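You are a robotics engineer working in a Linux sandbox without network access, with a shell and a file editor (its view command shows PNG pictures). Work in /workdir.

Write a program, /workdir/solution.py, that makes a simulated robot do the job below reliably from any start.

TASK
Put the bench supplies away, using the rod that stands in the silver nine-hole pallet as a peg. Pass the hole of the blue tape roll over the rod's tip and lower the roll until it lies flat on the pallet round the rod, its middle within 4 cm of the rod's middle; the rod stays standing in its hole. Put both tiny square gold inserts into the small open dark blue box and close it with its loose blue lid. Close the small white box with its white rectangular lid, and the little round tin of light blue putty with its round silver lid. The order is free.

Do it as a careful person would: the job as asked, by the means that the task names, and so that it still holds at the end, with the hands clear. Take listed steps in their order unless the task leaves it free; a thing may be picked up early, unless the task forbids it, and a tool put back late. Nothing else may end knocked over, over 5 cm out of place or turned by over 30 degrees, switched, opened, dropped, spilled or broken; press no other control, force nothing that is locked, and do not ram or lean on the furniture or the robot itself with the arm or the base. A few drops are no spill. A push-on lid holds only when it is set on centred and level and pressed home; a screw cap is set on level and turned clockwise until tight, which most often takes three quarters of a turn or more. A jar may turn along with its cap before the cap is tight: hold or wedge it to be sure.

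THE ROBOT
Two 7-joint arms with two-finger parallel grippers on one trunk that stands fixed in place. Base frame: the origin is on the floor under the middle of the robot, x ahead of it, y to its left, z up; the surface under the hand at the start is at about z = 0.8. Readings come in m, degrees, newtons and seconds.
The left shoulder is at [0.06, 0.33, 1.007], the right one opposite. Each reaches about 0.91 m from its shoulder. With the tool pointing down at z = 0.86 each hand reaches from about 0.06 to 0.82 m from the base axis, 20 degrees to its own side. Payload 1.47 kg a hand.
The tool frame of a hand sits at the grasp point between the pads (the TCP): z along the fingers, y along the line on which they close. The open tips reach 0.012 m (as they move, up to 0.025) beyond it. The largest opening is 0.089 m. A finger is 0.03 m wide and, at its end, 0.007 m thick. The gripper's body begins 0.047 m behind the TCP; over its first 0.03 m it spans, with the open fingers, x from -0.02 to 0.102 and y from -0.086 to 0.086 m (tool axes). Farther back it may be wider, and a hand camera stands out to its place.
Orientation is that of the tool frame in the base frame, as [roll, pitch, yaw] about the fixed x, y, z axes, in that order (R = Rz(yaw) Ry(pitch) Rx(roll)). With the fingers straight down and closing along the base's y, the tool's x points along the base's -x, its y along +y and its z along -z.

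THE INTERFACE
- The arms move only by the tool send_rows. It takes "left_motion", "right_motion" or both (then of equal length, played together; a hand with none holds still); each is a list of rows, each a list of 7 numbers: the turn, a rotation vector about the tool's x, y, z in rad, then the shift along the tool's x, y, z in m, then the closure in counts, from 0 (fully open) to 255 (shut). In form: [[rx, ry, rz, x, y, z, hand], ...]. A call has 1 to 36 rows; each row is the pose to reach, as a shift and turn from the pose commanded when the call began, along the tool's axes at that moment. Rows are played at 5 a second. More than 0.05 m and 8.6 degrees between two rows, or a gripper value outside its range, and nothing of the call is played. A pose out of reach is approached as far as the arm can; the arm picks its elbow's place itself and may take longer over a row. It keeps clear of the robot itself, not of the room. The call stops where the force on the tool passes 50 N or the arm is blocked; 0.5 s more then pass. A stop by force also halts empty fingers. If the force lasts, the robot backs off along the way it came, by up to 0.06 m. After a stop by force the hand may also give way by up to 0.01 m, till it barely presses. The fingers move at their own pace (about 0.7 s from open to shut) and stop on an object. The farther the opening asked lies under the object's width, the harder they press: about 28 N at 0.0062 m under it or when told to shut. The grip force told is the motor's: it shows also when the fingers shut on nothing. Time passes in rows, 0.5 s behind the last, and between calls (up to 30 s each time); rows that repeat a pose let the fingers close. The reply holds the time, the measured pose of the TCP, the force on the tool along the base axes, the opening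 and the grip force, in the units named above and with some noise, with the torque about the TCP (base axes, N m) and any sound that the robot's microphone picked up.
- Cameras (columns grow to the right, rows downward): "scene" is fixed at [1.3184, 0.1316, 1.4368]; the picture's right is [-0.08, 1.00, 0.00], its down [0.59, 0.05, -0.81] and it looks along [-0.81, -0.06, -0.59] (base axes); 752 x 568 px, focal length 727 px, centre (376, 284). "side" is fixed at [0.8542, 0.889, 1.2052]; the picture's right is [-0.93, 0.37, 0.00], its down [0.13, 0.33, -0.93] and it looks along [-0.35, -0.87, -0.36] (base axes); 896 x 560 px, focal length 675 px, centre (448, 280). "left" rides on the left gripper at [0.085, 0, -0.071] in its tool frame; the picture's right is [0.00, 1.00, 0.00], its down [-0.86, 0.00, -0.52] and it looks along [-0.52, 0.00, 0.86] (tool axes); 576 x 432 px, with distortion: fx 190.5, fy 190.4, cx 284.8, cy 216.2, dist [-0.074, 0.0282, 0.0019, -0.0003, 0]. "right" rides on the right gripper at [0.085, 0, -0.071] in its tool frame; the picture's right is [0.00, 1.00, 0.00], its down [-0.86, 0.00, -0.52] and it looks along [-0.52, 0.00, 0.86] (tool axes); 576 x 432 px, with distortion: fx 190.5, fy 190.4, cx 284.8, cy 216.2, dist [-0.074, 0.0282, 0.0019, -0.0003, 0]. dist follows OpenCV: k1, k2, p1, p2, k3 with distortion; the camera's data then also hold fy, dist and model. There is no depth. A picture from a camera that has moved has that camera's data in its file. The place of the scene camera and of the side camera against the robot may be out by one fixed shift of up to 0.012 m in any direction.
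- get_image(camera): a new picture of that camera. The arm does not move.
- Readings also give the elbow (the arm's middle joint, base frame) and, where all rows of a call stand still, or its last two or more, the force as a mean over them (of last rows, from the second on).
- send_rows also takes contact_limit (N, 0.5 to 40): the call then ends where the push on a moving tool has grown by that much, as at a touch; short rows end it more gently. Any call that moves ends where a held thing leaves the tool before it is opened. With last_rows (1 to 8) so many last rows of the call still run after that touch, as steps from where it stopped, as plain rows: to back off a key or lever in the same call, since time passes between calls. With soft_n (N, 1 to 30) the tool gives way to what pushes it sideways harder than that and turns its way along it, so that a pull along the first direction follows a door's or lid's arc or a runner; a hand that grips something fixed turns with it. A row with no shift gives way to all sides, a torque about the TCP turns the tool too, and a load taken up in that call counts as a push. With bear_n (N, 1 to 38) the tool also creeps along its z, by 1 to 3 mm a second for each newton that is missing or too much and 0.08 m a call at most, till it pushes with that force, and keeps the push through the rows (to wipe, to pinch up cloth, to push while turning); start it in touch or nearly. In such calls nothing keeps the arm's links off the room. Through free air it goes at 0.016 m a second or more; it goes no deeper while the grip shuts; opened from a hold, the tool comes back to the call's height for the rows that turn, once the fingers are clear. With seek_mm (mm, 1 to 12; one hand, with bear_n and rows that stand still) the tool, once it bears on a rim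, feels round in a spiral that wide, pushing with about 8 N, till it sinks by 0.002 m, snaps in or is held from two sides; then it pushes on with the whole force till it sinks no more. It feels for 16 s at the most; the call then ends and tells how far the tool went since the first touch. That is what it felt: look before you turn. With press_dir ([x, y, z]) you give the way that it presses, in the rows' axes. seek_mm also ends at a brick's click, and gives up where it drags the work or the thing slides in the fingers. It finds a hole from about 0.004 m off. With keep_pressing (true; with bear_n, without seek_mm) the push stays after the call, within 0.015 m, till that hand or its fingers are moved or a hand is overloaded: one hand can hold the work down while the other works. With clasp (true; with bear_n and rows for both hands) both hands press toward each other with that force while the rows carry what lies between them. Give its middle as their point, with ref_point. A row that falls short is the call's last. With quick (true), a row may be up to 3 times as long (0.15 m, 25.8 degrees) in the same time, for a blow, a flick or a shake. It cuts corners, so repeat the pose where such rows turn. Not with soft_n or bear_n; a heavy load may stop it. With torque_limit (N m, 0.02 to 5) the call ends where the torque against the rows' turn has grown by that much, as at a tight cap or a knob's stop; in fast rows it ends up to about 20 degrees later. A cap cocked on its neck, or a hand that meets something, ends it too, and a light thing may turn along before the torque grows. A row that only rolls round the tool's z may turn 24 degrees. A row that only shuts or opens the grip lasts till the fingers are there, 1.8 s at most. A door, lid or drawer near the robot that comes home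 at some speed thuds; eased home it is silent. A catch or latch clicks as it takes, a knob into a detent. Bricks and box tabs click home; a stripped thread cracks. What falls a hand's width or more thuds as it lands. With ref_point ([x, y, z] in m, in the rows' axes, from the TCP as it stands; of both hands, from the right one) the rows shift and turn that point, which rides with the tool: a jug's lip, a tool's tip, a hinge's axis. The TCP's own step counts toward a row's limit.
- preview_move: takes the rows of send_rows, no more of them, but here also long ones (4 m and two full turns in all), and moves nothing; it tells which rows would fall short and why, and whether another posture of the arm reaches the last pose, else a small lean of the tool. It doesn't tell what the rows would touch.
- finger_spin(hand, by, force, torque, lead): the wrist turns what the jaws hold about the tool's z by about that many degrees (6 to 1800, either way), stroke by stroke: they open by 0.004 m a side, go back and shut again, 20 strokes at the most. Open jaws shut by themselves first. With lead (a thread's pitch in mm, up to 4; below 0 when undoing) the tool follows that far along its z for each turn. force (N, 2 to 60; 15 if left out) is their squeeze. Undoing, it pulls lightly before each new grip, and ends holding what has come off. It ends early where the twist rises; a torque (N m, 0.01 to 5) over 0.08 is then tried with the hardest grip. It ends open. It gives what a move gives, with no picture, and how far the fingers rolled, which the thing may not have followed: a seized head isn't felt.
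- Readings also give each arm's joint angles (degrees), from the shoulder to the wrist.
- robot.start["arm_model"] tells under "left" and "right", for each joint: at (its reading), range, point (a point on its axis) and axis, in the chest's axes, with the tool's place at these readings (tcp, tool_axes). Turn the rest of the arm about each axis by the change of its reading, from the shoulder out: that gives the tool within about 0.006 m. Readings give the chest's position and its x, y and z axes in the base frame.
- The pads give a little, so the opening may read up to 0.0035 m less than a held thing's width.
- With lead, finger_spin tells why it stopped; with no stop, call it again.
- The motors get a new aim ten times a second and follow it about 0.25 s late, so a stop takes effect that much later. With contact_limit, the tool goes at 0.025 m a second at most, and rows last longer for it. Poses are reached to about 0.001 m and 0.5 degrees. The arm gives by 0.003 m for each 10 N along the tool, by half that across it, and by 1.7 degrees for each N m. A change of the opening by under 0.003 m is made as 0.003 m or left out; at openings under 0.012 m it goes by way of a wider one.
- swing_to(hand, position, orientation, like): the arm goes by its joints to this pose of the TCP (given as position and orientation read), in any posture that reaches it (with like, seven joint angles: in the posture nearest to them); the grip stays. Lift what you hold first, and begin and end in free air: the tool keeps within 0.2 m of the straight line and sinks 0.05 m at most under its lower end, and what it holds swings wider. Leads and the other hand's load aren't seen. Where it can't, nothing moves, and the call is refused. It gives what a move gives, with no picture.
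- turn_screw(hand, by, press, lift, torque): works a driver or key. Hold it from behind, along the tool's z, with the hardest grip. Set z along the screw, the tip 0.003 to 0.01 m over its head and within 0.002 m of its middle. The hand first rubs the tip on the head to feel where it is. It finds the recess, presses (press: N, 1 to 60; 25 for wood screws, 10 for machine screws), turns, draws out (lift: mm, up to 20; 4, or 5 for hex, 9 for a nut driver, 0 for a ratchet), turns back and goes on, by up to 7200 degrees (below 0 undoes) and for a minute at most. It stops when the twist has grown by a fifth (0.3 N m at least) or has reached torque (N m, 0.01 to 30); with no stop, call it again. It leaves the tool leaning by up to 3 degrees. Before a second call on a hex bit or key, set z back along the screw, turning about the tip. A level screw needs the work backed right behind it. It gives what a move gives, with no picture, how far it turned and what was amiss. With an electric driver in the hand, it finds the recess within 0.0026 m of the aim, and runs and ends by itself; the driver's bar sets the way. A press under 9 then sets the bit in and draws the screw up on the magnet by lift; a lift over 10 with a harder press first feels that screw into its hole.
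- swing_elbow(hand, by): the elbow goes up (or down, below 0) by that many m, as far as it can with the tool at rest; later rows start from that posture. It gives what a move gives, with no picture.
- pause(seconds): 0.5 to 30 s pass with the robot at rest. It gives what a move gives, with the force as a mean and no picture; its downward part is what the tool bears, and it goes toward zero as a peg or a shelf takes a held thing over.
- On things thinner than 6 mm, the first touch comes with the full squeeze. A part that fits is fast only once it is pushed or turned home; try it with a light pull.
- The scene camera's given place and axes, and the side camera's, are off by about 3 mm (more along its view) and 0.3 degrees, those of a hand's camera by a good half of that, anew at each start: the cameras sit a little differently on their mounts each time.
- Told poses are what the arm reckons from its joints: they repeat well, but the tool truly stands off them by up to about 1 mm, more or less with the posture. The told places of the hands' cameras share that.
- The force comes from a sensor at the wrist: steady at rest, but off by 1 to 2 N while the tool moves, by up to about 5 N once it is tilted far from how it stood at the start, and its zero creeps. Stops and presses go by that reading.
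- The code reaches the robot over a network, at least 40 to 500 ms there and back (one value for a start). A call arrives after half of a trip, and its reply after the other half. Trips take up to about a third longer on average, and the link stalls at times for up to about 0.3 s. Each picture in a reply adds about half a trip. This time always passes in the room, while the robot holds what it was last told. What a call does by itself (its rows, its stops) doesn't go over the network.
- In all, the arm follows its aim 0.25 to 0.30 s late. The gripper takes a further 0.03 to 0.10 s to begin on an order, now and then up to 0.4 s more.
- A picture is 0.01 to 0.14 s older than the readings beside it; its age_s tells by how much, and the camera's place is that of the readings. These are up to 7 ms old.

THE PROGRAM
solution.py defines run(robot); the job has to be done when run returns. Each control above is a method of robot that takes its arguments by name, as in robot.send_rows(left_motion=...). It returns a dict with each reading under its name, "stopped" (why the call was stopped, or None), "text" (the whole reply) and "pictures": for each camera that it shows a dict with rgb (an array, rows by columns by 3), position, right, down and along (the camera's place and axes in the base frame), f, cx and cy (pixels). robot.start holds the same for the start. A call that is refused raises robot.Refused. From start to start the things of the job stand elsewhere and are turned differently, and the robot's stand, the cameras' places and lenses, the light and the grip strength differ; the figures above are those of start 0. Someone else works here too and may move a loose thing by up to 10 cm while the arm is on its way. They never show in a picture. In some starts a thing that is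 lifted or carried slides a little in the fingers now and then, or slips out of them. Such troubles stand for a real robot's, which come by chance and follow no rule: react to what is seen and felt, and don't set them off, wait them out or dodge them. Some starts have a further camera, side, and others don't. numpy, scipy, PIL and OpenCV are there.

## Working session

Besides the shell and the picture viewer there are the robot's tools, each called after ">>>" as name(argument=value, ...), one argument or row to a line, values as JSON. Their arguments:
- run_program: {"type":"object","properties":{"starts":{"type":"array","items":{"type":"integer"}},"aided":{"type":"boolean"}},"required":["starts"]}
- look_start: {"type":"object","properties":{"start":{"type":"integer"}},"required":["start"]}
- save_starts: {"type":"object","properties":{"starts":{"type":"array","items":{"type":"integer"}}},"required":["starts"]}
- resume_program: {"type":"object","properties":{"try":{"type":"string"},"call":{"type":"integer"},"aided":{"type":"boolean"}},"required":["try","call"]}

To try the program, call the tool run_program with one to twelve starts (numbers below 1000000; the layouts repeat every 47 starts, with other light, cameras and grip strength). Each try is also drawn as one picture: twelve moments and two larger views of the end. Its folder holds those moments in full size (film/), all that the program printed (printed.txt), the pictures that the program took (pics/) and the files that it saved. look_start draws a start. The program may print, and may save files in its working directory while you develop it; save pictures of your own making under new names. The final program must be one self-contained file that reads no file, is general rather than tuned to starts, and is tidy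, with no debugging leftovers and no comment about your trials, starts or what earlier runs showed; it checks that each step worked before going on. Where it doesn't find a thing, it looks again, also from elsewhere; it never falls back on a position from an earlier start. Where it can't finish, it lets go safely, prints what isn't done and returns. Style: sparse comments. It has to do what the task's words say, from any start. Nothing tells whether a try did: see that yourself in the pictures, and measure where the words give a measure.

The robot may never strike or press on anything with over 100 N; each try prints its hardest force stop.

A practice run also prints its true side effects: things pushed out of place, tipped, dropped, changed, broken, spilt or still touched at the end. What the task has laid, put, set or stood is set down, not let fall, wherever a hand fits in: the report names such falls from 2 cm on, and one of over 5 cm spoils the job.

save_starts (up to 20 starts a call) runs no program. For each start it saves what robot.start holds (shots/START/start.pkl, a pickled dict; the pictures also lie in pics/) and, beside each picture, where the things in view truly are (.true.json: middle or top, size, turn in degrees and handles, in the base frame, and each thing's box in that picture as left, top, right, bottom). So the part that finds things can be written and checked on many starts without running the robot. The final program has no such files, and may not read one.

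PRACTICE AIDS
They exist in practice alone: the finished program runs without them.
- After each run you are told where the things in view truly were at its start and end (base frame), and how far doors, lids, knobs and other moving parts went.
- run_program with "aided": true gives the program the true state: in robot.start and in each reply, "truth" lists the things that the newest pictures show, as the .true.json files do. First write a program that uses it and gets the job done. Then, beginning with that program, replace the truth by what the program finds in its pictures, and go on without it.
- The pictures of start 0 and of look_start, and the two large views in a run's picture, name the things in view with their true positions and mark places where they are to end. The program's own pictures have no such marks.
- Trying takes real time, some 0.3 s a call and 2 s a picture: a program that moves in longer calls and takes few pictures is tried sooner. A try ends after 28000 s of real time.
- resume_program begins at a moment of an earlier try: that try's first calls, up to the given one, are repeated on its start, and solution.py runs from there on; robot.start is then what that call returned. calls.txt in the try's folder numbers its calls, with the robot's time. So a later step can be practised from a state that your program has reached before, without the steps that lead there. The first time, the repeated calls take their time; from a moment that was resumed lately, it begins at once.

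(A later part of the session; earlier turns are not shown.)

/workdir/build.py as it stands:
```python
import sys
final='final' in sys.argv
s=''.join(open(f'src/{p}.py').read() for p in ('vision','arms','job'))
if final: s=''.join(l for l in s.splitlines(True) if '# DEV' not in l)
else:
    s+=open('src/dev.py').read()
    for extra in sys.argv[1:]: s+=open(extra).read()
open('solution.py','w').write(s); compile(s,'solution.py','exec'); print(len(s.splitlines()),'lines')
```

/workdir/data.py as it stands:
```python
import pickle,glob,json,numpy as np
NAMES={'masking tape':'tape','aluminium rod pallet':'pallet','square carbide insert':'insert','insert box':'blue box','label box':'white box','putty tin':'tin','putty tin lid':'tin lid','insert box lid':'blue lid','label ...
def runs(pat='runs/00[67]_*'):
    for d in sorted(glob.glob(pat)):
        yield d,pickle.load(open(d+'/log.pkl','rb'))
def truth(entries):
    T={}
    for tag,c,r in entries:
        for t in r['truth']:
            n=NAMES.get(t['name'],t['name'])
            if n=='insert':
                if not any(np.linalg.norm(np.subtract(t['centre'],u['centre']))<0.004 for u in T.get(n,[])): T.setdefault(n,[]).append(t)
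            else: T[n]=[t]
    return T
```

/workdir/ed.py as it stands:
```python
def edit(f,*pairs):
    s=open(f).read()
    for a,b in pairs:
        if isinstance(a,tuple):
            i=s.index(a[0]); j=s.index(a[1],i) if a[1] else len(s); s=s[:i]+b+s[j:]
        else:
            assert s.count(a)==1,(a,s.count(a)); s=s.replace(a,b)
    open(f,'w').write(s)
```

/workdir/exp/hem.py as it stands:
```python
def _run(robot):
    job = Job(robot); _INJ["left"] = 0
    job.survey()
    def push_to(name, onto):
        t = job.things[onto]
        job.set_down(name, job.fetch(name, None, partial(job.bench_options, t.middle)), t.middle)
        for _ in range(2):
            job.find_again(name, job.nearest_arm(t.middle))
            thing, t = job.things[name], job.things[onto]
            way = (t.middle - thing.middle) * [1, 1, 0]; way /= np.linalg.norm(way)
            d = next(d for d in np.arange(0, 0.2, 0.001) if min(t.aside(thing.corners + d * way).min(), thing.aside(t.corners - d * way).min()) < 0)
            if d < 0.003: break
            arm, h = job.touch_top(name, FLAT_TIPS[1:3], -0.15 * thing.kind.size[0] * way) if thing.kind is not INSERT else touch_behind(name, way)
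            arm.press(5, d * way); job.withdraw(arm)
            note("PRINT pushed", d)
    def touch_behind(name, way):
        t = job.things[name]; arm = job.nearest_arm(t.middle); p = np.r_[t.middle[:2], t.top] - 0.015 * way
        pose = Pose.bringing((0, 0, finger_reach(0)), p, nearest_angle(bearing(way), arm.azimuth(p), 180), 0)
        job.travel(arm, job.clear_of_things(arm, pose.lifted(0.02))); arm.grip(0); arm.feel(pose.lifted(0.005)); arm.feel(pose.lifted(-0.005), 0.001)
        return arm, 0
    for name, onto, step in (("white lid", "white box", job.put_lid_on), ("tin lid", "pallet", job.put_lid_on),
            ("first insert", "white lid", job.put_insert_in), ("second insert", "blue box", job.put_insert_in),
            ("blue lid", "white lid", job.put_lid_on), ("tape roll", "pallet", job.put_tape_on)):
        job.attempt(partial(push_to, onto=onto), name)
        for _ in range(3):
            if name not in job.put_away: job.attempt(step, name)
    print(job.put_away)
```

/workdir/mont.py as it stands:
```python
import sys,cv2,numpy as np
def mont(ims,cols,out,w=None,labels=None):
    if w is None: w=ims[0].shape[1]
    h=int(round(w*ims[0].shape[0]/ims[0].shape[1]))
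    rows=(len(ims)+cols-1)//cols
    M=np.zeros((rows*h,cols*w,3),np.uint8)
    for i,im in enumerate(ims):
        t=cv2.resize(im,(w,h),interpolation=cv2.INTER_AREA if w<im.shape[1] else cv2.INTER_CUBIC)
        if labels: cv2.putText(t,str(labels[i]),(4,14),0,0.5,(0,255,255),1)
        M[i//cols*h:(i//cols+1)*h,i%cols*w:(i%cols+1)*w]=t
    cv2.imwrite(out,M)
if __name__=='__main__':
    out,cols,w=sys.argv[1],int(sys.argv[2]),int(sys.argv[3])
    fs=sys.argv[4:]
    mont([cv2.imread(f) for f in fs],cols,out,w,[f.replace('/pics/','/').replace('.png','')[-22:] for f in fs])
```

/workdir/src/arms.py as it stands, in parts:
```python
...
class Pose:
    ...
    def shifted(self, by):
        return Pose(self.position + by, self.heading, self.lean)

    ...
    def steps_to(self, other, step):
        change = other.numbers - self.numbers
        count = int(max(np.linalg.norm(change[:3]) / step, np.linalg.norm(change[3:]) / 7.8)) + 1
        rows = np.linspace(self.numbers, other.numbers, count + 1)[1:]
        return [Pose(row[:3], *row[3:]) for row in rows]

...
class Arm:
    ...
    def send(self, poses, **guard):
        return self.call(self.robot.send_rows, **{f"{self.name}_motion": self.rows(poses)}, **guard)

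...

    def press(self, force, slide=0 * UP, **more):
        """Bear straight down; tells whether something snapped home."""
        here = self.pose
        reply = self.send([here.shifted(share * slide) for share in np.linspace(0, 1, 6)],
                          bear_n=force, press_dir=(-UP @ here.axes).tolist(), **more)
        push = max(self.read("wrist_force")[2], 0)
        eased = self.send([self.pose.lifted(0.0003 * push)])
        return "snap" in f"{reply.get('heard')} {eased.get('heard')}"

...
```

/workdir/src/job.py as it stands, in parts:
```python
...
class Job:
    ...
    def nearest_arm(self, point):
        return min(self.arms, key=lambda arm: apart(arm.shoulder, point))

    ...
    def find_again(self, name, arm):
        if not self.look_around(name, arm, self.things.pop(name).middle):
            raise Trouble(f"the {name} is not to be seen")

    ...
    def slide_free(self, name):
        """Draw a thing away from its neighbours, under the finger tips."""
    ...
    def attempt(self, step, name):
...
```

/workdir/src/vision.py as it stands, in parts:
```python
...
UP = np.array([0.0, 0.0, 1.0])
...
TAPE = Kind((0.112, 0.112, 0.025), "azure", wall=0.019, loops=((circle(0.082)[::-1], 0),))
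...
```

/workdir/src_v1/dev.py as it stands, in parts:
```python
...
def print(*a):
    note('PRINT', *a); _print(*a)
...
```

>>> run_program(
  starts=[59,52],
  aided=true,
)

```text
start 59: the program ran to its end; ended at 1062 s after 659 calls; force stops 0; side effects: none; picture: runs/023_start59/film.png
truly, at the start (base frame, m): masking tape middle [0.66, 0.053, 0.812], turned -33.0 degrees; aluminium rod pallet middle [0.743, -0.311, 0.833], turned -121.0 degrees; square carbide insert middle [0.722, 0.151, 0.802], turned -63.0 degrees; insert box middle [0.598, 0.174, 0.823], turned -173.0 degrees; square carbide insert middle [0.683, 0.333, 0.802], turned -40.0 degrees; label box middle [0.594, 0.348, 0.822], turned 56.0 degrees; putty tin middle [0.571, -0.17, 0.806], turned 170.0 degrees; insert box lid middle [0.42, 0.277, 0.806], turned 180.0 degrees; label box lid middle [0.42, 0.147, 0.806], turned 180.0 degrees; felt oiling block middle [0.44, 0.45, 0.812], turned -165.0 degrees; putty tin lid middle [0.42, 0.017, 0.803], turned 180.0 degrees; rubber stamp middle [0.45, 0.6, 0.839], turned -100.0 degrees
truly, at the end (base frame, m): masking tape middle [0.711, -0.266, 0.877], turned -49.0 degrees; aluminium rod pallet middle [0.743, -0.311, 0.833], turned -121.0 degrees; square carbide insert middle [0.598, 0.174, 0.804], turned -104.0 degrees; insert box middle [0.599, 0.174, 0.823], turned -173.0 degrees; square carbide insert middle [0.599, 0.174, 0.809], turned 97.0 degrees; label box middle [0.596, 0.348, 0.822], turned 55.0 degrees; putty tin middle [0.572, -0.17, 0.806], turned 168.0 degrees; carbide rod blank middle [0.726, -0.257, 0.894], turned -121.0 degrees; putty tin lid middle [0.572, -0.17, 0.81], turned 170.0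 degrees; ruby tipped master pin middle [0.43, -0.43, 0.852], turned 180.0 degrees; master pin stand middle [0.43, -0.43, 0.82], turned 180.0 degrees; label box lid middle [0.596, 0.348, 0.84], turned 55.0 degrees; felt oiling block middle [0.44, 0.45, 0.812], turned -165.0 degrees; steel setting block middle [0.832, 0.016, 0.811], turned 180.0 degrees; insert box lid middle [0.599, 0.174, 0.843], turned 7.0 degrees; spare key middle [0.8, -0.664, 0.864], turned to 0.0 degrees (shut 0.0, open 360.0)
truly, parts that move: machine hatch door slides from 0 (shut) to 370 (open) mm: 0 at the start, 0 to 0 on the way, 0 at the end; chuck jaw slides from 0 (shut) to 3 (open) mm: -0 at the start, -0 to -0 on the way, -0 at the end; demagnetiser lid turns from 0 (shut) to 105 (open) degrees: -0 at the start, -0 to -0 on the way, -0 at the end; ink pad lid turns from 0 (shut) to 180 (open) degrees: 180 at the start, 180 to 180 on the way, 180 at the end; spare key turns from 0 (shut) to 360 (open) degrees: 0 at the start, 0 to 0 on the way, 0 at the end
{'tape roll', 'first insert', 'white box', 'second insert', 'blue lid', 'tin lid', 'blue box', 'white lid', 'putty tin'}

start 52: the program ran to its end; ended at 1059 s after 619 calls; force stops 0; side effects: none; picture: runs/023_start52/film.png
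truly, at the start (base frame, m): masking tape middle [0.753, -0.134, 0.812], turned 111.0 degrees; aluminium rod pallet middle [0.567, -0.152, 0.833], turned 15.0 degrees; square carbide insert middle [0.58, 0.188, 0.802], turned 73.0 degrees; insert box middle [0.516, 0.192, 0.823], turned -9.0 degrees; square carbide insert middle [0.568, 0.225, 0.802], turned -24.0 degrees; label box middle [0.696, 0.297, 0.822], turned 170.0 degrees; putty tin middle [0.513, 0.016, 0.806], turned -168.0 degrees; machine hatch door middle [0.44, -0.596, 1.366], slid to 0.0 (shut 0.0, open 0.37); felt oiling block middle [0.44, 0.45, 0.812], turned -165.0 degrees; insert box lid middle [0.42, 0.331, 0.806], turned 180.0 degrees; ruby tipped master pin middle [0.43, -0.43, 0.852], turned 180.0 degrees; rubber stamp middle [0.45, 0.6, 0.839], turned -100.0 degrees; master pin stand middle [0.43, -0.43, 0.82], turned 180.0 degrees; label box lid middle [0.42, 0.201, 0.806], turned 180.0 degrees; bench brush middle [0.667, 0.547, 0.822], turned -160.0 degrees; carbide rod blank middle [0.542, -0.202, 0.894], turned 15.0 degrees
truly, at the end (base frame, m): masking tape middle [0.541, -0.188, 0.877], turned 65.0 degrees; aluminium rod pallet middle [0.567, -0.152, 0.833], turned 15.0 degrees; square carbide insert middle [0.512, 0.194, 0.804], turned 92.0 degrees; insert box middle [0.518, 0.191, 0.823], turned -8.0 degrees; square carbide insert middle [0.525, 0.202, 0.804], turned -96.0 degrees; label box middle [0.697, 0.297, 0.822], turned 170.0 degrees; putty tin middle [0.517, 0.016, 0.806], turned -160.0 degrees; carbide rod blank middle [0.542, -0.202, 0.894], turned 15.0 degrees; putty tin lid middle [0.517, 0.016, 0.81], turned 176.0 degrees; ruby tipped master pin middle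 [0.43, -0.43, 0.852], turned 180.0 degrees; insert box lid middle [0.518, 0.191, 0.843], turned 173.0 degrees; master pin stand middle [0.43, -0.43, 0.82], turned 180.0 degrees; machine hatch door middle [0.44, -0.596, 1.366], slid to 0.0 (shut 0.0, open 0.37); steel setting block middle [0.832, 0.069, 0.811], turned 180.0 degrees
truly, parts that move: machine hatch door slides from 0 (shut) to 370 (open) mm: 0 at the start, 0 to 0 on the way, 0 at the end; demagnetiser lid turns from 0 (shut) to 105 (open) degrees: -0 at the start, -0 to -0 on the way, -0 at the end; station power selector turns from 0 (shut) to 60 (open) degrees: 60 at the start, 60 to 60 on the way, 60 at the end
{'second insert', 'tin lid', 'blue box', 'white box', 'first insert', 'white lid', 'putty tin', 'blue lid', 'tape roll'}
```

```bash
cd /workdir && for d in runs/023*; do grep -E 'PRINT|DONE|slide|touch top|refound|>>|grasp' $d/notes.txt | grep -v -e swing_el -e seek_mm | cut -c1-110 | sed 's/^ *\([0-9]*\) *[0-9.]* /\1 /; s/ \[.*\] \.0[0-9]* \[/ [/' | tr '\n' ';'; echo; done
```

```text
45 grasp white lid left [.0000 -.0000 .0178];69 refound white lid [.6166 .2552 .8060] 0 .9599;73 touch top white lid 0 .0003;76 PRINT pushed .0480;88 refound white lid [.6384 .2659 .8060] 0 .9458;92 touch top white lid 0 .0002;95 PRINT pushed .0240;95 DONE white lid;107 refound white lid [.6490 .2707 .8060] 0 .9246;111 touch top white lid 20 .0002;115 grasp white lid left [.0000 -.0000 .0178];132 DONE white lid;138 grasp tin lid right [.0000 -.0000 .0206];162 refound tin lid [.6521 -.0301 .8032] 0 .7737;166 touch top tin lid 0 .0000;170 PRINT pushed .0200;182 refound tin lid [.6426 -.0447 .8032] 0 .7648;186 touch top tin lid 0 .0000;189 PRINT pushed .0030;189 DONE tin lid;201 refound tin lid [.6420 -.0460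 .8032] 0 .7545;205 touch top tin lid 20 -.0000;210 grasp tin lid right [.0000 -.0000 .0206];230 DONE tin lid;235 grasp first insert left [-.0120 -.0000 .0230];259 refound first insert [.6158 .2572 .8024] 0 1.000;266 PRINT pushed .0610;278 refound first insert [.6474 .2688 .8024] 0 1.000;285 PRINT pushed .0270;285 DONE first insert;297 refound first insert [.6659 .2791 .8024] 0 1.000;300 grasp first insert left [.0120 -.0000 .0230];319 DONE first insert;322 grasp second insert left [-.0080 -.0000 .0230];349 refound second insert [.5550 .1522 .8024] 0 1.000;356 PRINT pushed .0270;370 refound second insert [.5419 .1648 .8024] 0 1.000;378 PRINT pushed .0080;378 DONE second insert;391 refound second insert [.5372 .1705 .8024] 0 1.000;394 grasp second insert left [-.0120 -.0000 .0230];415 DONE second insert;418 grasp blue lid left [.0000 -.0000 .0189];443 refound blue lid [.6166 .2573 .8060] 0 .9120;447 touch top blue lid 0 .0003;450 PRINT pushed .0470;463 refound blue lid [.6393 .2662 .8060] 0 .9337;467 touch top blue lid 0 .0001;470 PRINT pushed .0220;470 DONE blue lid;483 refound blue lid [.6513 .2710 .8060] 0 .8867;487 touch top blue lid 20 .0001;492 grasp blue lid left [.0000 -.0000 .0189];510 DONE blue lid;516 grasp tape roll right [-.0011 .0455 .0194];540 refound tape roll [.6567 .0118 .8125] 0 .9857;547 touch top tape roll 0 -.0062;550 PRINT pushed .0260;564 refound tape roll [.6568 .0117 .8125] 0 .9926;571 touch top tape roll 0 -.0058;574 PRINT pushed .0250;574 DONE tape roll;586 refound tape roll [.6561 .0114 .8125] 0 .9891;599 grasp tape roll left [-.0043 .0455 .0216];619 DONE tape roll;619 PRINT {'second insert', 'tin lid', 'blue box', 'white box', 'first insert', 'white lid', 'putty tin;
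43 grasp white lid left [.0000 -.0000 .0178];67 refound white lid [.5942 .2692 .8060] 0 .9294;71 touch top white lid 0 .0004;74 PRINT pushed .0210;86 refound white lid [.5947 .2836 .8060] 0 .9487;90 touch top white lid 0 .0003;93 PRINT pushed .0070;93 DONE white lid;105 refound white lid [.5948 .2891 .8060] 0 .9191;109 touch top white lid 20 .0005;113 grasp white lid left [-.0017 -.0000 .0226];133 DONE white lid;138 grasp tin lid right [.0000 -.0000 .0206];162 refound tin lid [.7002 -.1535 .8032] 0 .7862;166 touch top tin lid 0 -.0001;169 PRINT pushed .0410;181 refound tin lid [.7075 -.1804 .8032] 0 .7996;185 touch top tin lid 0 .0000;188 PRINT pushed .0140;188 DONE tin lid;200 refound tin lid [.7099 -.1914 .8032] 0 .7679;207 touch top tin lid 45 .0009;213 grasp tin lid right [.0000 -.0000 .0206];230 DONE tin lid;235 grasp first insert left [-.0045 -.0000 .0245];259 refound first insert [.5563 .3066 .8024] 0 1.000;266 PRINT pushed .0330;279 refound first insert [.5703 .3162 .8024] 0 1.000;286 PRINT pushed .0160;286 DONE first insert;300 refound first insert [.5801 .3281 .8024] 0 1.000;303 grasp first insert left [.0120 -.0000 .0230];322 DONE first insert;325 grasp second insert left [.0000 -.0000 .0230];349 refound second insert [.6381 .2133 .8024] 0 .9994;357 PRINT pushed .0260;370 refound second insert [.6257 .1993 .8024] 0 1.000;377 PRINT pushed .0080;377 DONE second insert;390 refound second insert [.7012 .1398 .8024] 0 1.000;393 grasp second insert left [-.0045 -.0000 .0245];474 DONE second insert;477 grasp blue lid left [.0000 -.0000 .0189];501 refound blue lid [.5965 .2687 .8060] 0 .9142;505 touch top blue lid 0 .0003;508 PRINT pushed .0220;520 refound blue lid [.5969 .2875 .8060] 0 .8671;524 touch top blue lid 0 .0006;527 PRINT pushed .0030;527 DONE blue lid;540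 refound blue lid [.5968 .2900 .8060] 0 .9368;544 touch top blue lid 20 .0006;548 grasp blue lid left [-.0017 -.0000 .0226];565 DONE blue lid;570 grasp tape roll right [-.0011 .0455 .0194];594 refound tape roll [.7005 -.1121 .8125] 0 .9884;598 touch top tape roll 0 -.0058;601 PRINT pushed .0490;613 refound tape roll [.6962 -.1260 .8125] 0 .9985;617 touch top tape roll 0 -.0059;620 PRINT pushed .0360;620 DONE tape roll;632 refound tape roll [.6952 -.1289 .8125] 0 .9961;641 grasp tape roll right [-.0043 .0455 .0216];659 DONE tape roll;659 PRINT {'tape roll', 'first insert', 'white box', 'second insert', 'blue lid', 'tin lid', 'blue box';
```

```bash
cd /workdir && python3 - <<'E'
from ed import edit
edit('src/arms.py',
(("    def press(self","        push = max("),'''    def press(self, force, slide=0 * UP, **more):
        """Bear straight down, then slide along; tells whether something snapped home."""
        here = self.pose
        reply = self.send([here] * 5 + here.steps_to(here.shifted(slide), 0.003),
                          bear_n=force, press_dir=(-UP @ here.axes).tolist(), **more)
'''))
edit('exp/hem.py',
('''        for _ in range(3):
            if name not''','''        job.attempt(lambda n: (job.find_again(n, job.nearest_arm(job.things[n].middle)), job.slide_free(n)), name)
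        for _ in range(3):
            if name not'''),
("-0.15 * thing.kind.size[0] * way","-(0.4 if thing.kind is TAPE else 0.15) * thing.kind.size[0] * way"))
E
python3 build.py exp/inject.py exp/hem.py
```

```text
1770 lines
```

>>> run_program(
  starts=[49],
  aided=true,
)

```text
start 49: the program ran to its end; ended at 1208 s after 718 calls; force stops 0; side effects: none; picture: runs/024_start49/film.png
truly, at the start (base frame, m): masking tape middle [0.757, 0.09, 0.812], turned 16.0 degrees; aluminium rod pallet middle [0.766, -0.182, 0.833], turned -173.0 degrees; square carbide insert middle [0.77, 0.235, 0.802], turned 97.0 degrees; insert box middle [0.634, 0.088, 0.823], turned -67.0 degrees; square carbide insert middle [0.674, -0.035, 0.802], turned 23.0 degrees; label box middle [0.603, -0.038, 0.822], turned -149.0 degrees; putty tin middle [0.58, -0.228, 0.806], turned -163.0 degrees; putty tin lid middle [0.47, 0.0, 0.803], turned 180.0 degrees; label box lid middle [0.47, 0.13, 0.806], turned 180.0 degrees; insert box lid middle [0.47, 0.26, 0.806], turned 180.0 degrees; ruby tipped master pin middle [0.48, -0.43, 0.852], turned 180.0 degrees; master pin stand middle [0.48, -0.43, 0.82], turned 180.0 degrees
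truly, at the end (base frame, m): masking tape middle [0.791, -0.146, 0.877], turned 16.0 degrees; aluminium rod pallet middle [0.766, -0.182, 0.833], turned -173.0 degrees; square carbide insert middle [0.634, 0.088, 0.809], turned 53.0 degrees; insert box middle [0.634, 0.087, 0.823], turned -67.0 degrees; square carbide insert middle [0.633, 0.088, 0.804], turned 23.0 degrees; label box middle [0.604, -0.042, 0.822], turned -149.0 degrees; putty tin middle [0.582, -0.228, 0.806], turned -160.0 degrees; carbide rod blank middle [0.798, -0.136, 0.894], turned -173.0 degrees; label box lid middle [0.604, -0.042, 0.84], turned 31.0 degrees; putty tin lid middle [0.582, -0.228, 0.81], turned -176.0 degrees; steel setting block middle [0.882, -0.002, 0.811], turned 180.0 degrees; insert box lid middle [0.634, 0.087, 0.843], turned 113.0 degrees; felt oiling block middle [0.49, 0.45, 0.812], turned -165.0 degrees; ruby tipped master pin middle [0.48, -0.43, 0.852], turned 180.0 degrees; master pin stand middle [0.48, -0.43, 0.82], turned 180.0 degrees; rubber stamp middle [0.5, 0.6, 0.839], turned -100.0 degrees
truly, parts that move: machine hatch door slides from 0 (shut) to 370 (open) mm: 0 at the start, 0 to 0 on the way, 0 at the end; measuring spindle turns from 0 (shut) to 360 (open) degrees: 0 at the start, 0 to 0 on the way, 0 at the end; demagnetiser lid turns from 0 (shut) to 105 (open) degrees: -0 at the start, -0 to -0 on the way, -0 at the end
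first insert: the first insert is not between the fingers
tape roll: no hand gets at the tape roll and its place
{'white box', 'tin lid', 'blue box', 'second insert', 'tape roll', 'white lid', 'first insert', 'blue lid', 'putty tin'}
```

```bash
cd /workdir && for d in runs/024*; do grep -E 'PRINT|slide|refound|>>' $d/notes.txt | grep -v -e swing_el -e seek_mm | cut -c1-110 | sed 's/^ *\([0-9]*\) *[0-9.]* /\1 /; s/ \.8[0-9]*\] 0 .*//; s/refound [a-z ]*//' | tr '\n' ';'; echo; done; python3 build.py
```

```text
70 [.5640 -.1180;77 PRINT pushed .0350;89 [.5735 -.0999;96 PRINT pushed .0150;109 [.5779 -.0906;116 slide white lid [.5000 -.8660 .0000] -.0005;129 [.5905 -.1079;142 [.5905 -.1076;195 [.6013 -.1436;202 PRINT pushed .0640;214 [.6397 -.1504;221 PRINT pushed .0240;233 [.6572 -.1536;239 slide tin lid [-1.000 .0000 .0000] .0005;252 [.6307 -.1529;264 [.6309 -.1530;316 [.6454 -.0009;324 PRINT pushed .0340;336 [.6211 -.0247;348 [.6214 -.0246;354 slide first insert [.8660 .5000 .0000] .0003;367 [.6458 -.0104;379 [.6459 -.0104;389 PRINT first insert: the first insert is not between the fingers;404 [.5976 .0346;455 [.5549 .0884;462 PRINT pushed .0450;474 [.5977 .0893;486 [.5978 .0894;495 slide second insert [-.9659 -.2588 .0000] -.0006;509 [.5710 .0827;523 [.5707 .0828;574 [.5247 -.0420;581 PRINT pushed .0250;593 [.5421 -.0400;601 PRINT pushed .0070;613 [.5472 -.0403;619 slide blue lid [-.8660 -.5000 .0000] -.0003;633 [.5235 -.0483;645 [.5235 -.0484;674 PRINT tape roll: no hand gets at the tape roll and its place;684 slide tape roll [.2588 .9659 .0000] -.0003;718 PRINT {'white box', 'tin lid', 'blue box', 'second insert', 'tape roll', 'white lid', 'first insert;
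1708 lines
```

>>> run_program(
  starts=[61,63,64,65,67,68,69,70],
  aided=true,
)

```text
start 61: the program ran to its end; ended at 306 s after 190 calls; force stops 0; side effects: none; picture: runs/025_start61/film.png
truly, at the start (base frame, m): masking tape middle [0.759, 0.076, 0.812], turned 63.0 degrees; aluminium rod pallet middle [0.617, -0.307, 0.833], turned -146.0 degrees; square carbide insert middle [0.846, 0.241, 0.802], turned 65.0 degrees; insert box middle [0.537, 0.317, 0.823], turned -160.0 degrees; square carbide insert middle [0.609, 0.086, 0.802], turned -41.0 degrees; label box middle [0.615, 0.279, 0.822], turned 155.0 degrees; putty tin middle [0.637, 0.011, 0.806], turned 122.0 degrees; putty tin lid middle [0.47, 0.003, 0.803], turned 180.0 degrees; carbide rod blank middle [0.625, -0.251, 0.894], turned -146.0 degrees; insert box lid middle [0.47, 0.263, 0.806], turned 180.0 degrees; label box lid middle [0.47, 0.133, 0.806], turned 180.0 degrees; ruby tipped master pin middle [0.48, -0.43, 0.852], turned 180.0 degrees; felt oiling block middle [0.49, 0.45, 0.812], turned -165.0 degrees
truly, at the end (base frame, m): masking tape middle [0.613, -0.261, 0.877], turned 42.0 degrees; aluminium rod pallet middle [0.617, -0.307, 0.833], turned -146.0 degrees; square carbide insert middle [0.536, 0.301, 0.808], turned 113.0 degrees; insert box middle [0.52, 0.311, 0.823], turned -157.0 degrees; square carbide insert middle [0.527, 0.312, 0.804], turned -157.0 degrees; label box middle [0.616, 0.279, 0.822], turned 155.0 degrees; putty tin middle [0.642, 0.011, 0.806], turned 131.0 degrees; insert box lid middle [0.52, 0.311, 0.843], turned -157.0 degrees; ruby tipped master pin middle [0.48, -0.43, 0.852], turned 180.0 degrees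; carbide rod blank middle [0.625, -0.251, 0.894], turned -146.0 degrees; master pin stand middle [0.48, -0.43, 0.82], turned 180.0 degrees; machine hatch door middle [0.49, -0.596, 1.366], slid to 0.0 (shut 0.0, open 0.37); felt oiling block middle [0.49, 0.45, 0.812], turned -165.0 degrees; label box lid middle [0.616, 0.279, 0.84], turned 155.0 degrees; rubber stamp middle [0.5, 0.6, 0.839], turned -100.0 degrees
truly, parts that move: machine hatch door slides from 0 (shut) to 370 (open) mm: 0 at the start, 0 to 0 on the way, 0 at the end; station power selector turns from 0 (shut) to 60 (open) degrees: 60 at the start, 60 to 60 on the way, 60 at the end; spare key turns from 0 (shut) to 360 (open) degrees: 0 at the start, 0 to 0 on the way, 0 at the end
All is put away.

start 63: the program ran to its end; ended at 278 s after 176 calls; force stops 0; side effects: none; picture: runs/025_start63/film.png
truly, at the start (base frame, m): masking tape middle [0.716, 0.054, 0.812], turned 71.0 degrees; aluminium rod pallet middle [0.721, -0.174, 0.833], turned -160.0 degrees; square carbide insert middle [0.806, 0.294, 0.802], turned 126.0 degrees; insert box middle [0.69, 0.328, 0.823], turned 97.0 degrees; square carbide insert middle [0.76, 0.168, 0.802], turned 36.0 degrees; label box middle [0.666, 0.204, 0.822], turned -104.0 degrees; putty tin middle [0.516, 0.099, 0.806], turned -99.0 degrees; insert box lid middle [0.42, 0.293, 0.806], turned 180.0 degrees; label box lid middle [0.42, 0.163, 0.806], turned 180.0 degrees; putty tin lid middle [0.42, 0.033, 0.803], turned 180.0 degrees; carbide rod blank middle [0.741, -0.121, 0.894], turned -160.0 degrees; felt oiling block middle [0.44, 0.5, 0.812], turned -165.0 degrees; ruby tipped master pin middle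 [0.43, -0.38, 0.852], turned 180.0 degrees; master pin stand middle [0.43, -0.38, 0.82], turned 180.0 degrees
truly, at the end (base frame, m): masking tape middle [0.728, -0.127, 0.877], turned 50.0 degrees; aluminium rod pallet middle [0.721, -0.174, 0.833], turned -160.0 degrees; square carbide insert middle [0.69, 0.327, 0.804], turned 102.0 degrees; insert box middle [0.692, 0.328, 0.823], turned 97.0 degrees; square carbide insert middle [0.69, 0.326, 0.809], turned 84.0 degrees; label box middle [0.668, 0.203, 0.822], turned -104.0 degrees; putty tin middle [0.515, 0.098, 0.806], turned -98.0 degrees; ruby tipped master pin middle [0.43, -0.38, 0.852], turned 180.0 degrees; machine hatch door middle [0.44, -0.546, 1.366], slid to 0.0 (shut 0.0, open 0.37); master pin stand middle [0.43, -0.38, 0.82], turned 180.0 degrees; felt oiling block middle [0.44, 0.5, 0.812], turned -165.0 degrees; insert box lid middle [0.692, 0.328, 0.843], turned -83.0 degrees; label box lid middle [0.668, 0.203, 0.84], turned -104.0 degrees; putty tin lid middle [0.515, 0.098, 0.81], turned -157.0 degrees
truly, parts that move: machine hatch door slides from 0 (shut) to 370 (open) mm: 0 at the start, 0 to 0 on the way, 0 at the end; station power selector turns from 0 (shut) to 60 (open) degrees: 60 at the start, 60 to 60 on the way, 60 at the end; demagnetiser lid turns from 0 (shut) to 105 (open) degrees: -0 at the start, -0 to -0 on the way, -0 at the end
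All is put away.

start 64: the program ran to its end; ended at 329 s after 179 calls; force stops 0; side effects: none; picture: runs/025_start64/film.png
truly, at the start (base frame, m): masking tape middle [0.669, -0.014, 0.812], turned -70.0 degrees; aluminium rod pallet middle [0.694, -0.184, 0.833], turned 0.0 degrees; square carbide insert middle [0.663, 0.117, 0.802], turned 38.0 degrees; insert box middle [0.746, 0.126, 0.823], turned -96.0 degrees; square carbide insert middle [0.834, 0.166, 0.802], turned 56.0 degrees; label box middle [0.596, 0.097, 0.822], turned 107.0 degrees; putty tin middle [0.796, 0.006, 0.806], turned -92.0 degrees; insert box lid middle [0.47, 0.238, 0.806], turned 180.0 degrees; label box lid middle [0.47, 0.108, 0.806], turned 180.0 degrees; putty tin lid middle [0.47, -0.022, 0.803], turned 180.0 degrees; felt oiling block middle [0.49, 0.4, 0.812], turned -165.0 degrees; carbide rod blank middle [0.657, -0.226, 0.894], turned 0.0 degrees; rubber stamp middle [0.5, 0.55, 0.839], turned -100.0 degrees; ruby tipped master pin middle [0.48, -0.48, 0.852], turned 180.0 degrees
truly, at the end (base frame, m): masking tape middle [0.659, -0.211, 0.877], turned -89.0 degrees; aluminium rod pallet middle [0.694, -0.184, 0.833], turned 0.0 degrees; square carbide insert middle [0.746, 0.125, 0.804], turned 176.0 degrees; insert box middle [0.746, 0.125, 0.823], turned -96.0 degrees; square carbide insert middle [0.746, 0.126, 0.809], turned 71.0 degrees; label box middle [0.598, 0.096, 0.822], turned 107.0 degrees; putty tin middle [0.797, 0.006, 0.806], turned -92.0 degrees; ruby tipped master pin middle [0.48, -0.48, 0.852], turned 180.0 degrees; carbide rod blank middle [0.657, -0.226, 0.894], turned 0.0 degrees; master pin stand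 middle [0.48, -0.48, 0.82], turned 180.0 degrees; machine hatch door middle [0.49, -0.646, 1.366], slid to 0.0 (shut 0.0, open 0.37); label box lid middle [0.598, 0.096, 0.84], turned 107.0 degrees; bench brush middle [0.717, 0.497, 0.822], turned -160.0 degrees
truly, parts that move: machine hatch door slides from 0 (shut) to 370 (open) mm: 0 at the start, 0 to 0 on the way, 0 at the end; demagnetiser lid turns from 0 (shut) to 105 (open) degrees: -0 at the start, -0 to -0 on the way, -0 at the end
All is put away.

start 65: the program ran to its end; ended at 295 s after 180 calls; force stops 0; side effects: none; picture: runs/025_start65/film.png
truly, at the start (base frame, m): masking tape middle [0.732, -0.001, 0.812], turned -107.0 degrees; aluminium rod pallet middle [0.611, -0.303, 0.833], turned 150.0 degrees; square carbide insert middle [0.485, 0.231, 0.802], turned 103.0 degrees; insert box middle [0.553, 0.156, 0.823], turned -179.0 degrees; square carbide insert middle [0.572, 0.102, 0.802], turned -17.0 degrees; label box middle [0.619, -0.094, 0.822], turned 121.0 degrees; putty tin middle [0.613, 0.051, 0.806], turned 26.0 degrees; insert box lid middle [0.42, 0.094, 0.806], turned 180.0 degrees; putty tin lid middle [0.42, -0.166, 0.803], turned 180.0 degrees; label box lid middle [0.42, -0.036, 0.806], turned 180.0 degrees; felt oiling block middle [0.44, 0.4, 0.812], turned -165.0 degrees; carbide rod blank middle [0.664, -0.285, 0.894], turned 150.0 degrees; rubber stamp middle [0.45, 0.55, 0.839], turned -100.0 degrees; ruby tipped master pin middle [0.43, -0.48, 0.852], turned 180.0 degrees; bench brush middle [0.667, 0.497, 0.822], turned -160.0 degrees; master pin stand middle [0.43, -0.48, 0.82], turned 180.0 degrees
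truly, at the end (base frame, m): masking tape middle [0.651, -0.279, 0.877], turned -125.0 degrees; aluminium rod pallet middle [0.611, -0.303, 0.833], turned 150.0 degrees; square carbide insert middle [0.556, 0.159, 0.804], turned 68.0 degrees; insert box middle [0.553, 0.155, 0.823], turned -178.0 degrees; square carbide insert middle [0.544, 0.155, 0.808], turned 167.0 degrees; label box middle [0.615, -0.094, 0.822], turned 121.0 degrees; putty tin middle [0.615, 0.053, 0.806], turned 28.0 degrees; ruby tipped master pin middle [0.43, -0.48, 0.852], turned 180.0 degrees; felt oiling block middle [0.44, 0.4, 0.812], turned -165.0 degrees; carbide rod blank middle [0.664, -0.285, 0.894], turned 150.0 degrees; master pin stand middle [0.43, -0.48, 0.82], turned 180.0 degrees; insert box lid middle [0.553, 0.155, 0.843], turned -178.0 degrees; machine hatch door middle [0.44, -0.646, 1.366], slid to 0.0 (shut 0.0, open 0.37); label box lid middle [0.615, -0.094, 0.84], turned 121.0 degrees
truly, parts that move: machine hatch door slides from 0 (shut) to 370 (open) mm: 0 at the start, 0 to 0 on the way, 0 at the end; station power selector turns from 0 (shut) to 60 (open) degrees: 60 at the start, 60 to 60 on the way, 60 at the end
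All is put away.

start 67: the program ran to its end; ended at 332 s after 187 calls; force stops 0; side effects: none; picture: runs/025_start67/film.png
truly, at the start (base frame, m): masking tape middle [0.65, -0.123, 0.812], turned -175.0 degrees; aluminium rod pallet middle [0.612, -0.289, 0.833], turned -107.0 degrees; square carbide insert middle [0.633, 0.282, 0.802], turned -137.0 degrees; insert box middle [0.725, 0.341, 0.823], turned 152.0 degrees; square carbide insert middle [0.552, 0.005, 0.802], turned 165.0 degrees; label box middle [0.564, 0.104, 0.822], turned -112.0 degrees; putty tin middle [0.683, 0.136, 0.806], turned 97.0 degrees; machine hatch door middle [0.44, -0.596, 1.366], slid to 0.0 (shut 0.0, open 0.37); measuring spindle middle [0.4, -0.77, 1.124], turned to 0.0 degrees (shut 0.0, open 360.0); ruby tipped master pin middle [0.43, -0.43, 0.852], turned 180.0 degrees; label box lid middle [0.42, 0.153, 0.806], turned 180.0 degrees; insert box lid middle [0.42, 0.283, 0.806], turned 180.0 degrees; master pin stand middle [0.43, -0.43, 0.82], turned 180.0 degrees; putty tin lid middle [0.42, 0.023, 0.803], turned 180.0 degrees; felt oiling block middle [0.44, 0.45, 0.812], turned -165.0 degrees; carbide rod blank middle [0.583, -0.241, 0.894], turned -107.0 degrees
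truly, at the end (base frame, m): masking tape middle [0.571, -0.254, 0.877], turned -154.0 degrees; aluminium rod pallet middle [0.612, -0.289, 0.833], turned -107.0 degrees; square carbide insert middle [0.727, 0.336, 0.809], turned -117.0 degrees; insert box middle [0.727, 0.338, 0.823], turned 151.0 degrees; square carbide insert middle [0.728, 0.337, 0.804], turned 152.0 degrees; label box middle [0.565, 0.103, 0.822], turned -112.0 degrees; putty tin middle [0.686, 0.135, 0.806], turned 97.0 degrees; carbide rod blank middle [0.583, -0.241, 0.894], turned -107.0 degrees; ruby tipped master pin middle [0.43, -0.43, 0.852], turned 180.0 degrees; master pin stand middle [0.43, -0.43, 0.82], turned 180.0 degrees; machine hatch door middle [0.44, -0.596, 1.366], slid to 0.0 (shut 0.0, open 0.37); felt oiling block middle [0.44, 0.45, 0.812], turned -165.0 degrees; label box lid middle [0.565, 0.103, 0.84], turned -112.0 degrees; insert box lid middle [0.727, 0.338, 0.843], turned 151.0 degrees; bench brush middle [0.667, 0.547, 0.822], turned -160.0 degrees
truly, parts that move: machine hatch door slides from 0 (shut) to 370 (open) mm: 0 at the start, 0 to 0 on the way, 0 at the end; measuring spindle turns from 0 (shut) to 360 (open) degrees: 0 at the start, 0 to 0 on the way, 0 at the end; spare key turns from 0 (shut) to 360 (open) degrees: 0 at the start, 0 to 0 on the way, 0 at the end
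All is put away.

start 68: the program ran to its end; ended at 345 s after 203 calls; force stops 0; side effects: none; picture: runs/025_start68/film.png
truly, at the start (base frame, m): masking tape middle [0.717, -0.008, 0.812], turned -84.0 degrees; aluminium rod pallet middle [0.63, -0.238, 0.833], turned -131.0 degrees; square carbide insert middle [0.661, 0.122, 0.802], turned -75.0 degrees; insert box middle [0.525, 0.098, 0.823], turned 75.0 degrees; square carbide insert middle [0.661, 0.082, 0.802], turned -149.0 degrees; label box middle [0.629, 0.27, 0.822], turned -154.0 degrees; putty tin middle [0.429, -0.188, 0.806], turned -47.0 degrees; insert box lid middle [0.42, 0.241, 0.806], turned -180.0 degrees; label box lid middle [0.42, 0.111, 0.806], turned -180.0 degrees; putty tin lid middle [0.42, -0.019, 0.803], turned 180.0 degrees; felt oiling block middle [0.44, 0.45, 0.812], turned -165.0 degrees; carbide rod blank middle [0.623, -0.182, 0.894], turned -131.0 degrees; rubber stamp middle [0.45, 0.6, 0.839], turned -100.0 degrees
truly, at the end (base frame, m): masking tape middle [0.615, -0.194, 0.877], turned -85.0 degrees; aluminium rod pallet middle [0.63, -0.238, 0.833], turned -131.0 degrees; square carbide insert middle [0.521, 0.105, 0.808], turned 10.0 degrees; insert box middle [0.527, 0.103, 0.823], turned 74.0 degrees; square carbide insert middle [0.532, 0.102, 0.804], turned -107.0 degrees; label box middle [0.63, 0.276, 0.822], turned -154.0 degrees; putty tin middle [0.43, -0.187, 0.806], turned -48.0 degrees; ruby tipped master pin middle [0.43, -0.43, 0.852], turned -180.0 degrees; master pin stand middle [0.43, -0.43, 0.82], turned -180.0 degrees; machine hatch door middle [0.44, -0.595, 1.366], slid to 0.0 (shut 0.0, open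 0.37); felt oiling block middle [0.44, 0.45, 0.812], turned -165.0 degrees; carbide rod blank middle [0.623, -0.182, 0.894], turned -131.0 degrees; putty tin lid middle [0.43, -0.187, 0.81], turned 157.0 degrees; label box lid middle [0.63, 0.276, 0.84], turned -154.0 degrees; insert box lid middle [0.527, 0.103, 0.843], turned -106.0 degrees; rubber stamp middle [0.45, 0.6, 0.839], turned -100.0 degrees
truly, parts that move: machine hatch door slides from 0 (shut) to 370 (open) mm: 0 at the start, 0 to 0 on the way, 0 at the end
All is put away.

start 69: the program ran to its end; ended at 315 s after 177 calls; force stops 0; side effects: none; picture: runs/025_start69/film.png
truly, at the start (base frame, m): masking tape middle [0.624, 0.118, 0.812], turned 68.0 degrees; aluminium rod pallet middle [0.532, -0.246, 0.833], turned -114.0 degrees; square carbide insert middle [0.748, 0.182, 0.802], turned -37.0 degrees; insert box middle [0.54, 0.262, 0.823], turned -37.0 degrees; square carbide insert middle [0.542, 0.334, 0.802], turned 29.0 degrees; label box middle [0.624, 0.294, 0.822], turned 135.0 degrees; putty tin middle [0.478, -0.024, 0.806], turned -107.0 degrees; carbide rod blank middle [0.509, -0.195, 0.894], turned -114.0 degrees; putty tin lid middle [0.42, 0.042, 0.803], turned 180.0 degrees; insert box lid middle [0.42, 0.302, 0.806], turned 180.0 degrees; label box lid middle [0.42, 0.172, 0.806], turned 180.0 degrees; felt oiling block middle [0.44, 0.45, 0.812], turned -165.0 degrees; rubber stamp middle [0.45, 0.6, 0.839], turned -100.0 degrees
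truly, at the end (base frame, m): masking tape middle [0.495, -0.206, 0.877], turned 48.0 degrees; aluminium rod pallet middle [0.532, -0.246, 0.833], turned -114.0 degrees; square carbide insert middle [0.539, 0.262, 0.809], turned -31.0 degrees; insert box middle [0.541, 0.261, 0.823], turned -37.0 degrees; square carbide insert middle [0.542, 0.263, 0.804], turned 53.0 degrees; label box middle [0.626, 0.297, 0.822], turned 135.0 degrees; putty tin middle [0.48, -0.026, 0.806], turned -106.0 degrees; carbide rod blank middle [0.509, -0.195, 0.894], turned -114.0 degrees; ruby tipped master pin middle [0.43, -0.43, 0.852], turned 180.0 degrees; insert box lid middle [0.541, 0.261, 0.843], turned 143.0 degrees; master pin stand middle [0.43, -0.43, 0.82], turned 180.0 degrees; machine hatch door middle [0.44, -0.596, 1.366], slid to 0.0 (shut 0.0, open 0.37); felt oiling block middle [0.44, 0.45, 0.812], turned -165.0 degrees; label box lid middle [0.626, 0.297, 0.84], turned 135.0 degrees; rubber stamp middle [0.45, 0.6, 0.839], turned -100.0 degrees; bench brush middle [0.667, 0.547, 0.822], turned -160.0 degrees
truly, parts that move: machine hatch door slides from 0 (shut) to 370 (open) mm: 0 at the start, 0 to 0 on the way, 0 at the end
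All is put away.

start 70: the program ran to its end; ended at 643 s after 368 calls; force stops 0; side effects: none; picture: runs/025_start70/film.png
truly, at the start (base frame, m): masking tape middle [0.781, -0.219, 0.812], turned 49.0 degrees; aluminium rod pallet middle [0.725, 0.01, 0.833], turned 91.0 degrees; square carbide insert middle [0.722, 0.108, 0.802], turned -34.0 degrees; insert box middle [0.779, 0.263, 0.823], turned 163.0 degrees; square carbide insert middle [0.859, 0.285, 0.802], turned -102.0 degrees; label box middle [0.54, 0.183, 0.822], turned 106.0 degrees; putty tin middle [0.536, -0.077, 0.806], turned -108.0 degrees; machine hatch door middle [0.49, -0.645, 1.366], slid to 0.0 (shut 0.0, open 0.37); measuring spindle middle [0.45, -0.82, 1.124], turned to 0.0 degrees (shut 0.0, open 360.0); insert box lid middle [0.47, 0.275, 0.806], turned -180.0 degrees; ruby tipped master pin middle [0.48, -0.48, 0.852], turned -180.0 degrees; label box lid middle [0.47, 0.145, 0.806], turned -180.0 degrees; master pin stand middle [0.48, -0.48, 0.82], turned -180.0 degrees; felt oiling block middle [0.49, 0.4, 0.812], turned -165.0 degrees; putty tin lid middle [0.47, 0.015, 0.803], turned 180.0 degrees; rubber stamp middle [0.5, 0.55, 0.839], turned -100.0 degrees
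truly, at the end (base frame, m): masking tape middle [0.752, -0.025, 0.877], turned 50.0 degrees; aluminium rod pallet middle [0.725, 0.01, 0.833], turned 91.0 degrees; square carbide insert middle [0.772, 0.265, 0.813], turned -112.0 degrees; insert box middle [0.781, 0.259, 0.823], turned 163.0 degrees; square carbide insert middle [0.775, 0.262, 0.804], turned -109.0 degrees; label box middle [0.58, 0.118, 0.822], turned 113.0 degrees; putty tin middle [0.533, -0.082, 0.806], turned -106.0 degrees; ruby tipped master pin middle [0.48, -0.48, 0.852], turned -180.0 degrees; felt oiling block middle [0.49, 0.4, 0.812], turned -165.0 degrees; master pin stand middle [0.48, -0.48, 0.82], turned -180.0 degrees; rubber stamp middle [0.5, 0.55, 0.839], turned -100.0 degrees; machine hatch door middle [0.49, -0.645, 1.366], slid to 0.0 (shut 0.0, open 0.37); label box lid middle [0.58, 0.118, 0.84], turned 112.0 degrees; putty tin lid middle [0.533, -0.082, 0.81], turned -85.0 degrees; bench brush middle [0.717, 0.497, 0.822], turned -160.0 degrees
truly, parts that move: machine hatch door slides from 0 (shut) to 370 (open) mm: 0 at the start, 0 to 0 on the way, 0 at the end; measuring spindle turns from 0 (shut) to 360 (open) degrees: 0 at the start, 0 to 0 on the way, 0 at the end; demagnetiser lid turns from 0 (shut) to 105 (open) degrees: -0 at the start, -0 to -0 on the way, -0 at the end; station power selector turns from 0 (shut) to 60 (open) degrees: 60 at the start, 60 to 60 on the way, 60 at the end; ink pad lid turns from 0 (shut) to 180 (open) degrees: 180 at the start, 180 to 180 on the way, 180 at the end; demag button slides from 0 (shut) to 4 (open) mm: -0 at the start, -0 to -0 on the way, -0 at the end; reset button slides from 0 (shut) to 4 (open) mm: -0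 at the start, -0 to -0 on the way, -0 at the end; stop button slides from 0 (shut) to 4 (open) mm: -0 at the start, -0 to -0 on the way, -0 at the end
white lid: the left arm did not get there
tin lid: it slipped from the fingers
tin lid: it slipped from the fingers
All is put away.
```

```bash
cd /workdir && python3 sq.py 025
```

```text
start61 <white> s <tin> refit <first> <second> s 150:moved blue box .0159 s <blue> <tape> end 190 306.4s elbow -.3599
start63 s <white> s <tin> <first> <second> <blue> <tape> end 176 278.1s elbow -.3320
start64 <white> s <tin> refit <first> <second> s <blue> <tape> end 179 328.6s elbow -.3899
start65 s <white> <tin> refit <first> refit <second> s <blue> <tape> end 180 295.4s elbow -.4001
start67 s <white> s <tin> 94:moved tin lid .0072 <first> <second> s <blue> 167:moved tin lid .0102 <tape> end 187 332.2s elbow -.3339
start68 s <white> <tin> <first> <second> s 158:moved blue box .0050 s <blue> 178:moved tape roll .0521 <tape> end 203 345.2s elbow -.3418
start69 s <white> <tin> <first> <second> <blue> <tape> end 177 314.7s elbow -.3541
start70 54:unseen white box 55: left arm did not get there 109:touch top white lid 20 -.0 <white> 142:slip 161:touch top tin lid 20 .0001 178:slip 197:touch top tin lid 20 -.005 gt58/-122 231:touch top tin lid 20 -.000 s <tin> <first> refit refit <second> s s <blue> <tape> end 368 642.9s elbow -.3331
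```

```bash
cd /workdir && sed -n '/grasp white/,/DONE white/p' runs/025_start70/notes.txt | cut -c1-200 | head -24; sed -n '/DONE second/,/DONE blue/p' runs/025_start61/notes.txt | cut -c1-170 | tail -n +6;  python3 - <<'E'
from rt import *
A=pickle.load(open('runs/025_start70/all.pkl','rb'))
for n,r in A:
    if 52<=n<=58: s='left'; print(n,r[s+'_position'],r[s+'_orientation'],r[s+'_joint angles'])
E
```

```text
 44  82.4 grasp white lid left [.4687 .1456 .8238 .0500 .0000] .0570 [.0000 -.0000 .0178]
 48  87.7    close 1.000 [-.0005 .0000 -.0001] False
 49  91.3    touch -.0002
 51  94.4    gap .0568 mount [.0004 .0014 .0012 .0034 -.0033 -.0005]
 54  98.9 unseen white box
 55 102.4   >> send_rows {} left hand): the held thing left the tool {'heard': 'thud'}
 55 102.4 PRINT white lid: the left arm did not get there
 55 102.4 set down white lid [.5086 .1460 .8239 -22.3 -.0382] -.0414
 56 103.1   >> send_rows {} left hand): the held thing left the tool {}
 93 156.1    contrast .6450 .1650
 93 156.1 survey pallet 0.82 3mm; tape roll 1.00 1mm; blue box 0.92 2mm; putty tin 1.00 1mm; blue lid 1.00 2mm; tin lid 0.89 2mm; first insert 1.00 2mm; second insert 1.00 1mm; white lid 0.63 11mm; wh
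105 173.3 refound white lid [.5090 .1939 .8060] 0 .9178
109 187.6 touch top white lid 20 -.0008
113 192.3 grasp white lid left [.5089 .1927 .8238 -16.6 .0000] .0570 [.0000 -.0000 .0178]
117 197.4    close 1.000 [-.0004 .0000 -.0002] False
118 201.0    touch -.0004
120 204.1    gap .0564 mount [.0006 .0010 .0011 .0026 -.0029 -.0014]
123 208.0 place white box [.5783 .1195 .8685 -67.7 .0707] held [.0000 .0008 .0185] 1.000
123 208.0    err load [-.0004 -.0008 .0002] box [-.0007 -.0013 .0000] tilt 0 .2293
126 214.9 lid sunk .0083
126 214.9 lid sunk .0083
131 221.6 DONE white lid
141 219.0 place blue box [.5345 .3164 .8722 21.8 -.0122] held [.0005 -.0002 .0192] .9574
141 219.0    err load [.0008 .0007 -.0004] box [.0002 .0008 .0005] tilt 0 .3047
144 223.8 lid sunk .0006
145 241.0   >> send_rows {'bear_n': 14, 'seek_mm': 3}  {'the left went': [0.0013, 0.0002, -0.0026]}
146 241.8 lid sunk .0032
146 241.8 lid sunk .0032
150 245.5 moved blue box .0159
152 246.8 place blue box [.5204 .3114 .8728 22.8 -.0208] held [-.0004 -.0003 .0198] .9537
152 246.8    err load [.0000 .0000 -.0009] box [.0001 .0005 .0005] tilt 0 .2011
155 251.8 lid sunk .0011
156 254.0   >> send_rows {'bear_n': 14, 'seek_mm': 3} d bears again, or is held from two sides {'the left went': [0.0001, 0.0002, -0.0007]}
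159 257.0 DONE blue lid
52 [0.5227, 0.2426, 0.8868] [180.0, -0.2, -74.3] [-2.3, 6.0, 13.2, 124.0, -1.6, 50.1, -62.5]
53 [0.5226, 0.2424, 0.8869] [180.0, -0.2, -74.3] [-2.3, 5.9, 13.2, 124.0, -1.6, 50.1, -62.4]
55 [0.4858, 0.2005, 0.9442] [-179.7, -20.1, -17.0] [-2.8, -16.3, 19.8, 143.9, 9.6, 31.6, -7.0]
56 [0.4877, 0.1964, 0.939] [-179.9, -18.5, -17.4] [-3.0, -14.4, 20.3, 142.4, 8.8, 32.9, -6.4]
57 [0.4878, 0.1964, 0.9539] [-179.9, -18.6, -17.4] [-2.8, -15.8, 19.9, 141.0, 9.0, 35.6, -6.7]
58 [0.4531, 0.2635, 1.0805] [179.8, -9.5, -8.7] [-6.9, -24.0, 13.3, 123.6, 6.4, 70.5, -4.6]
```

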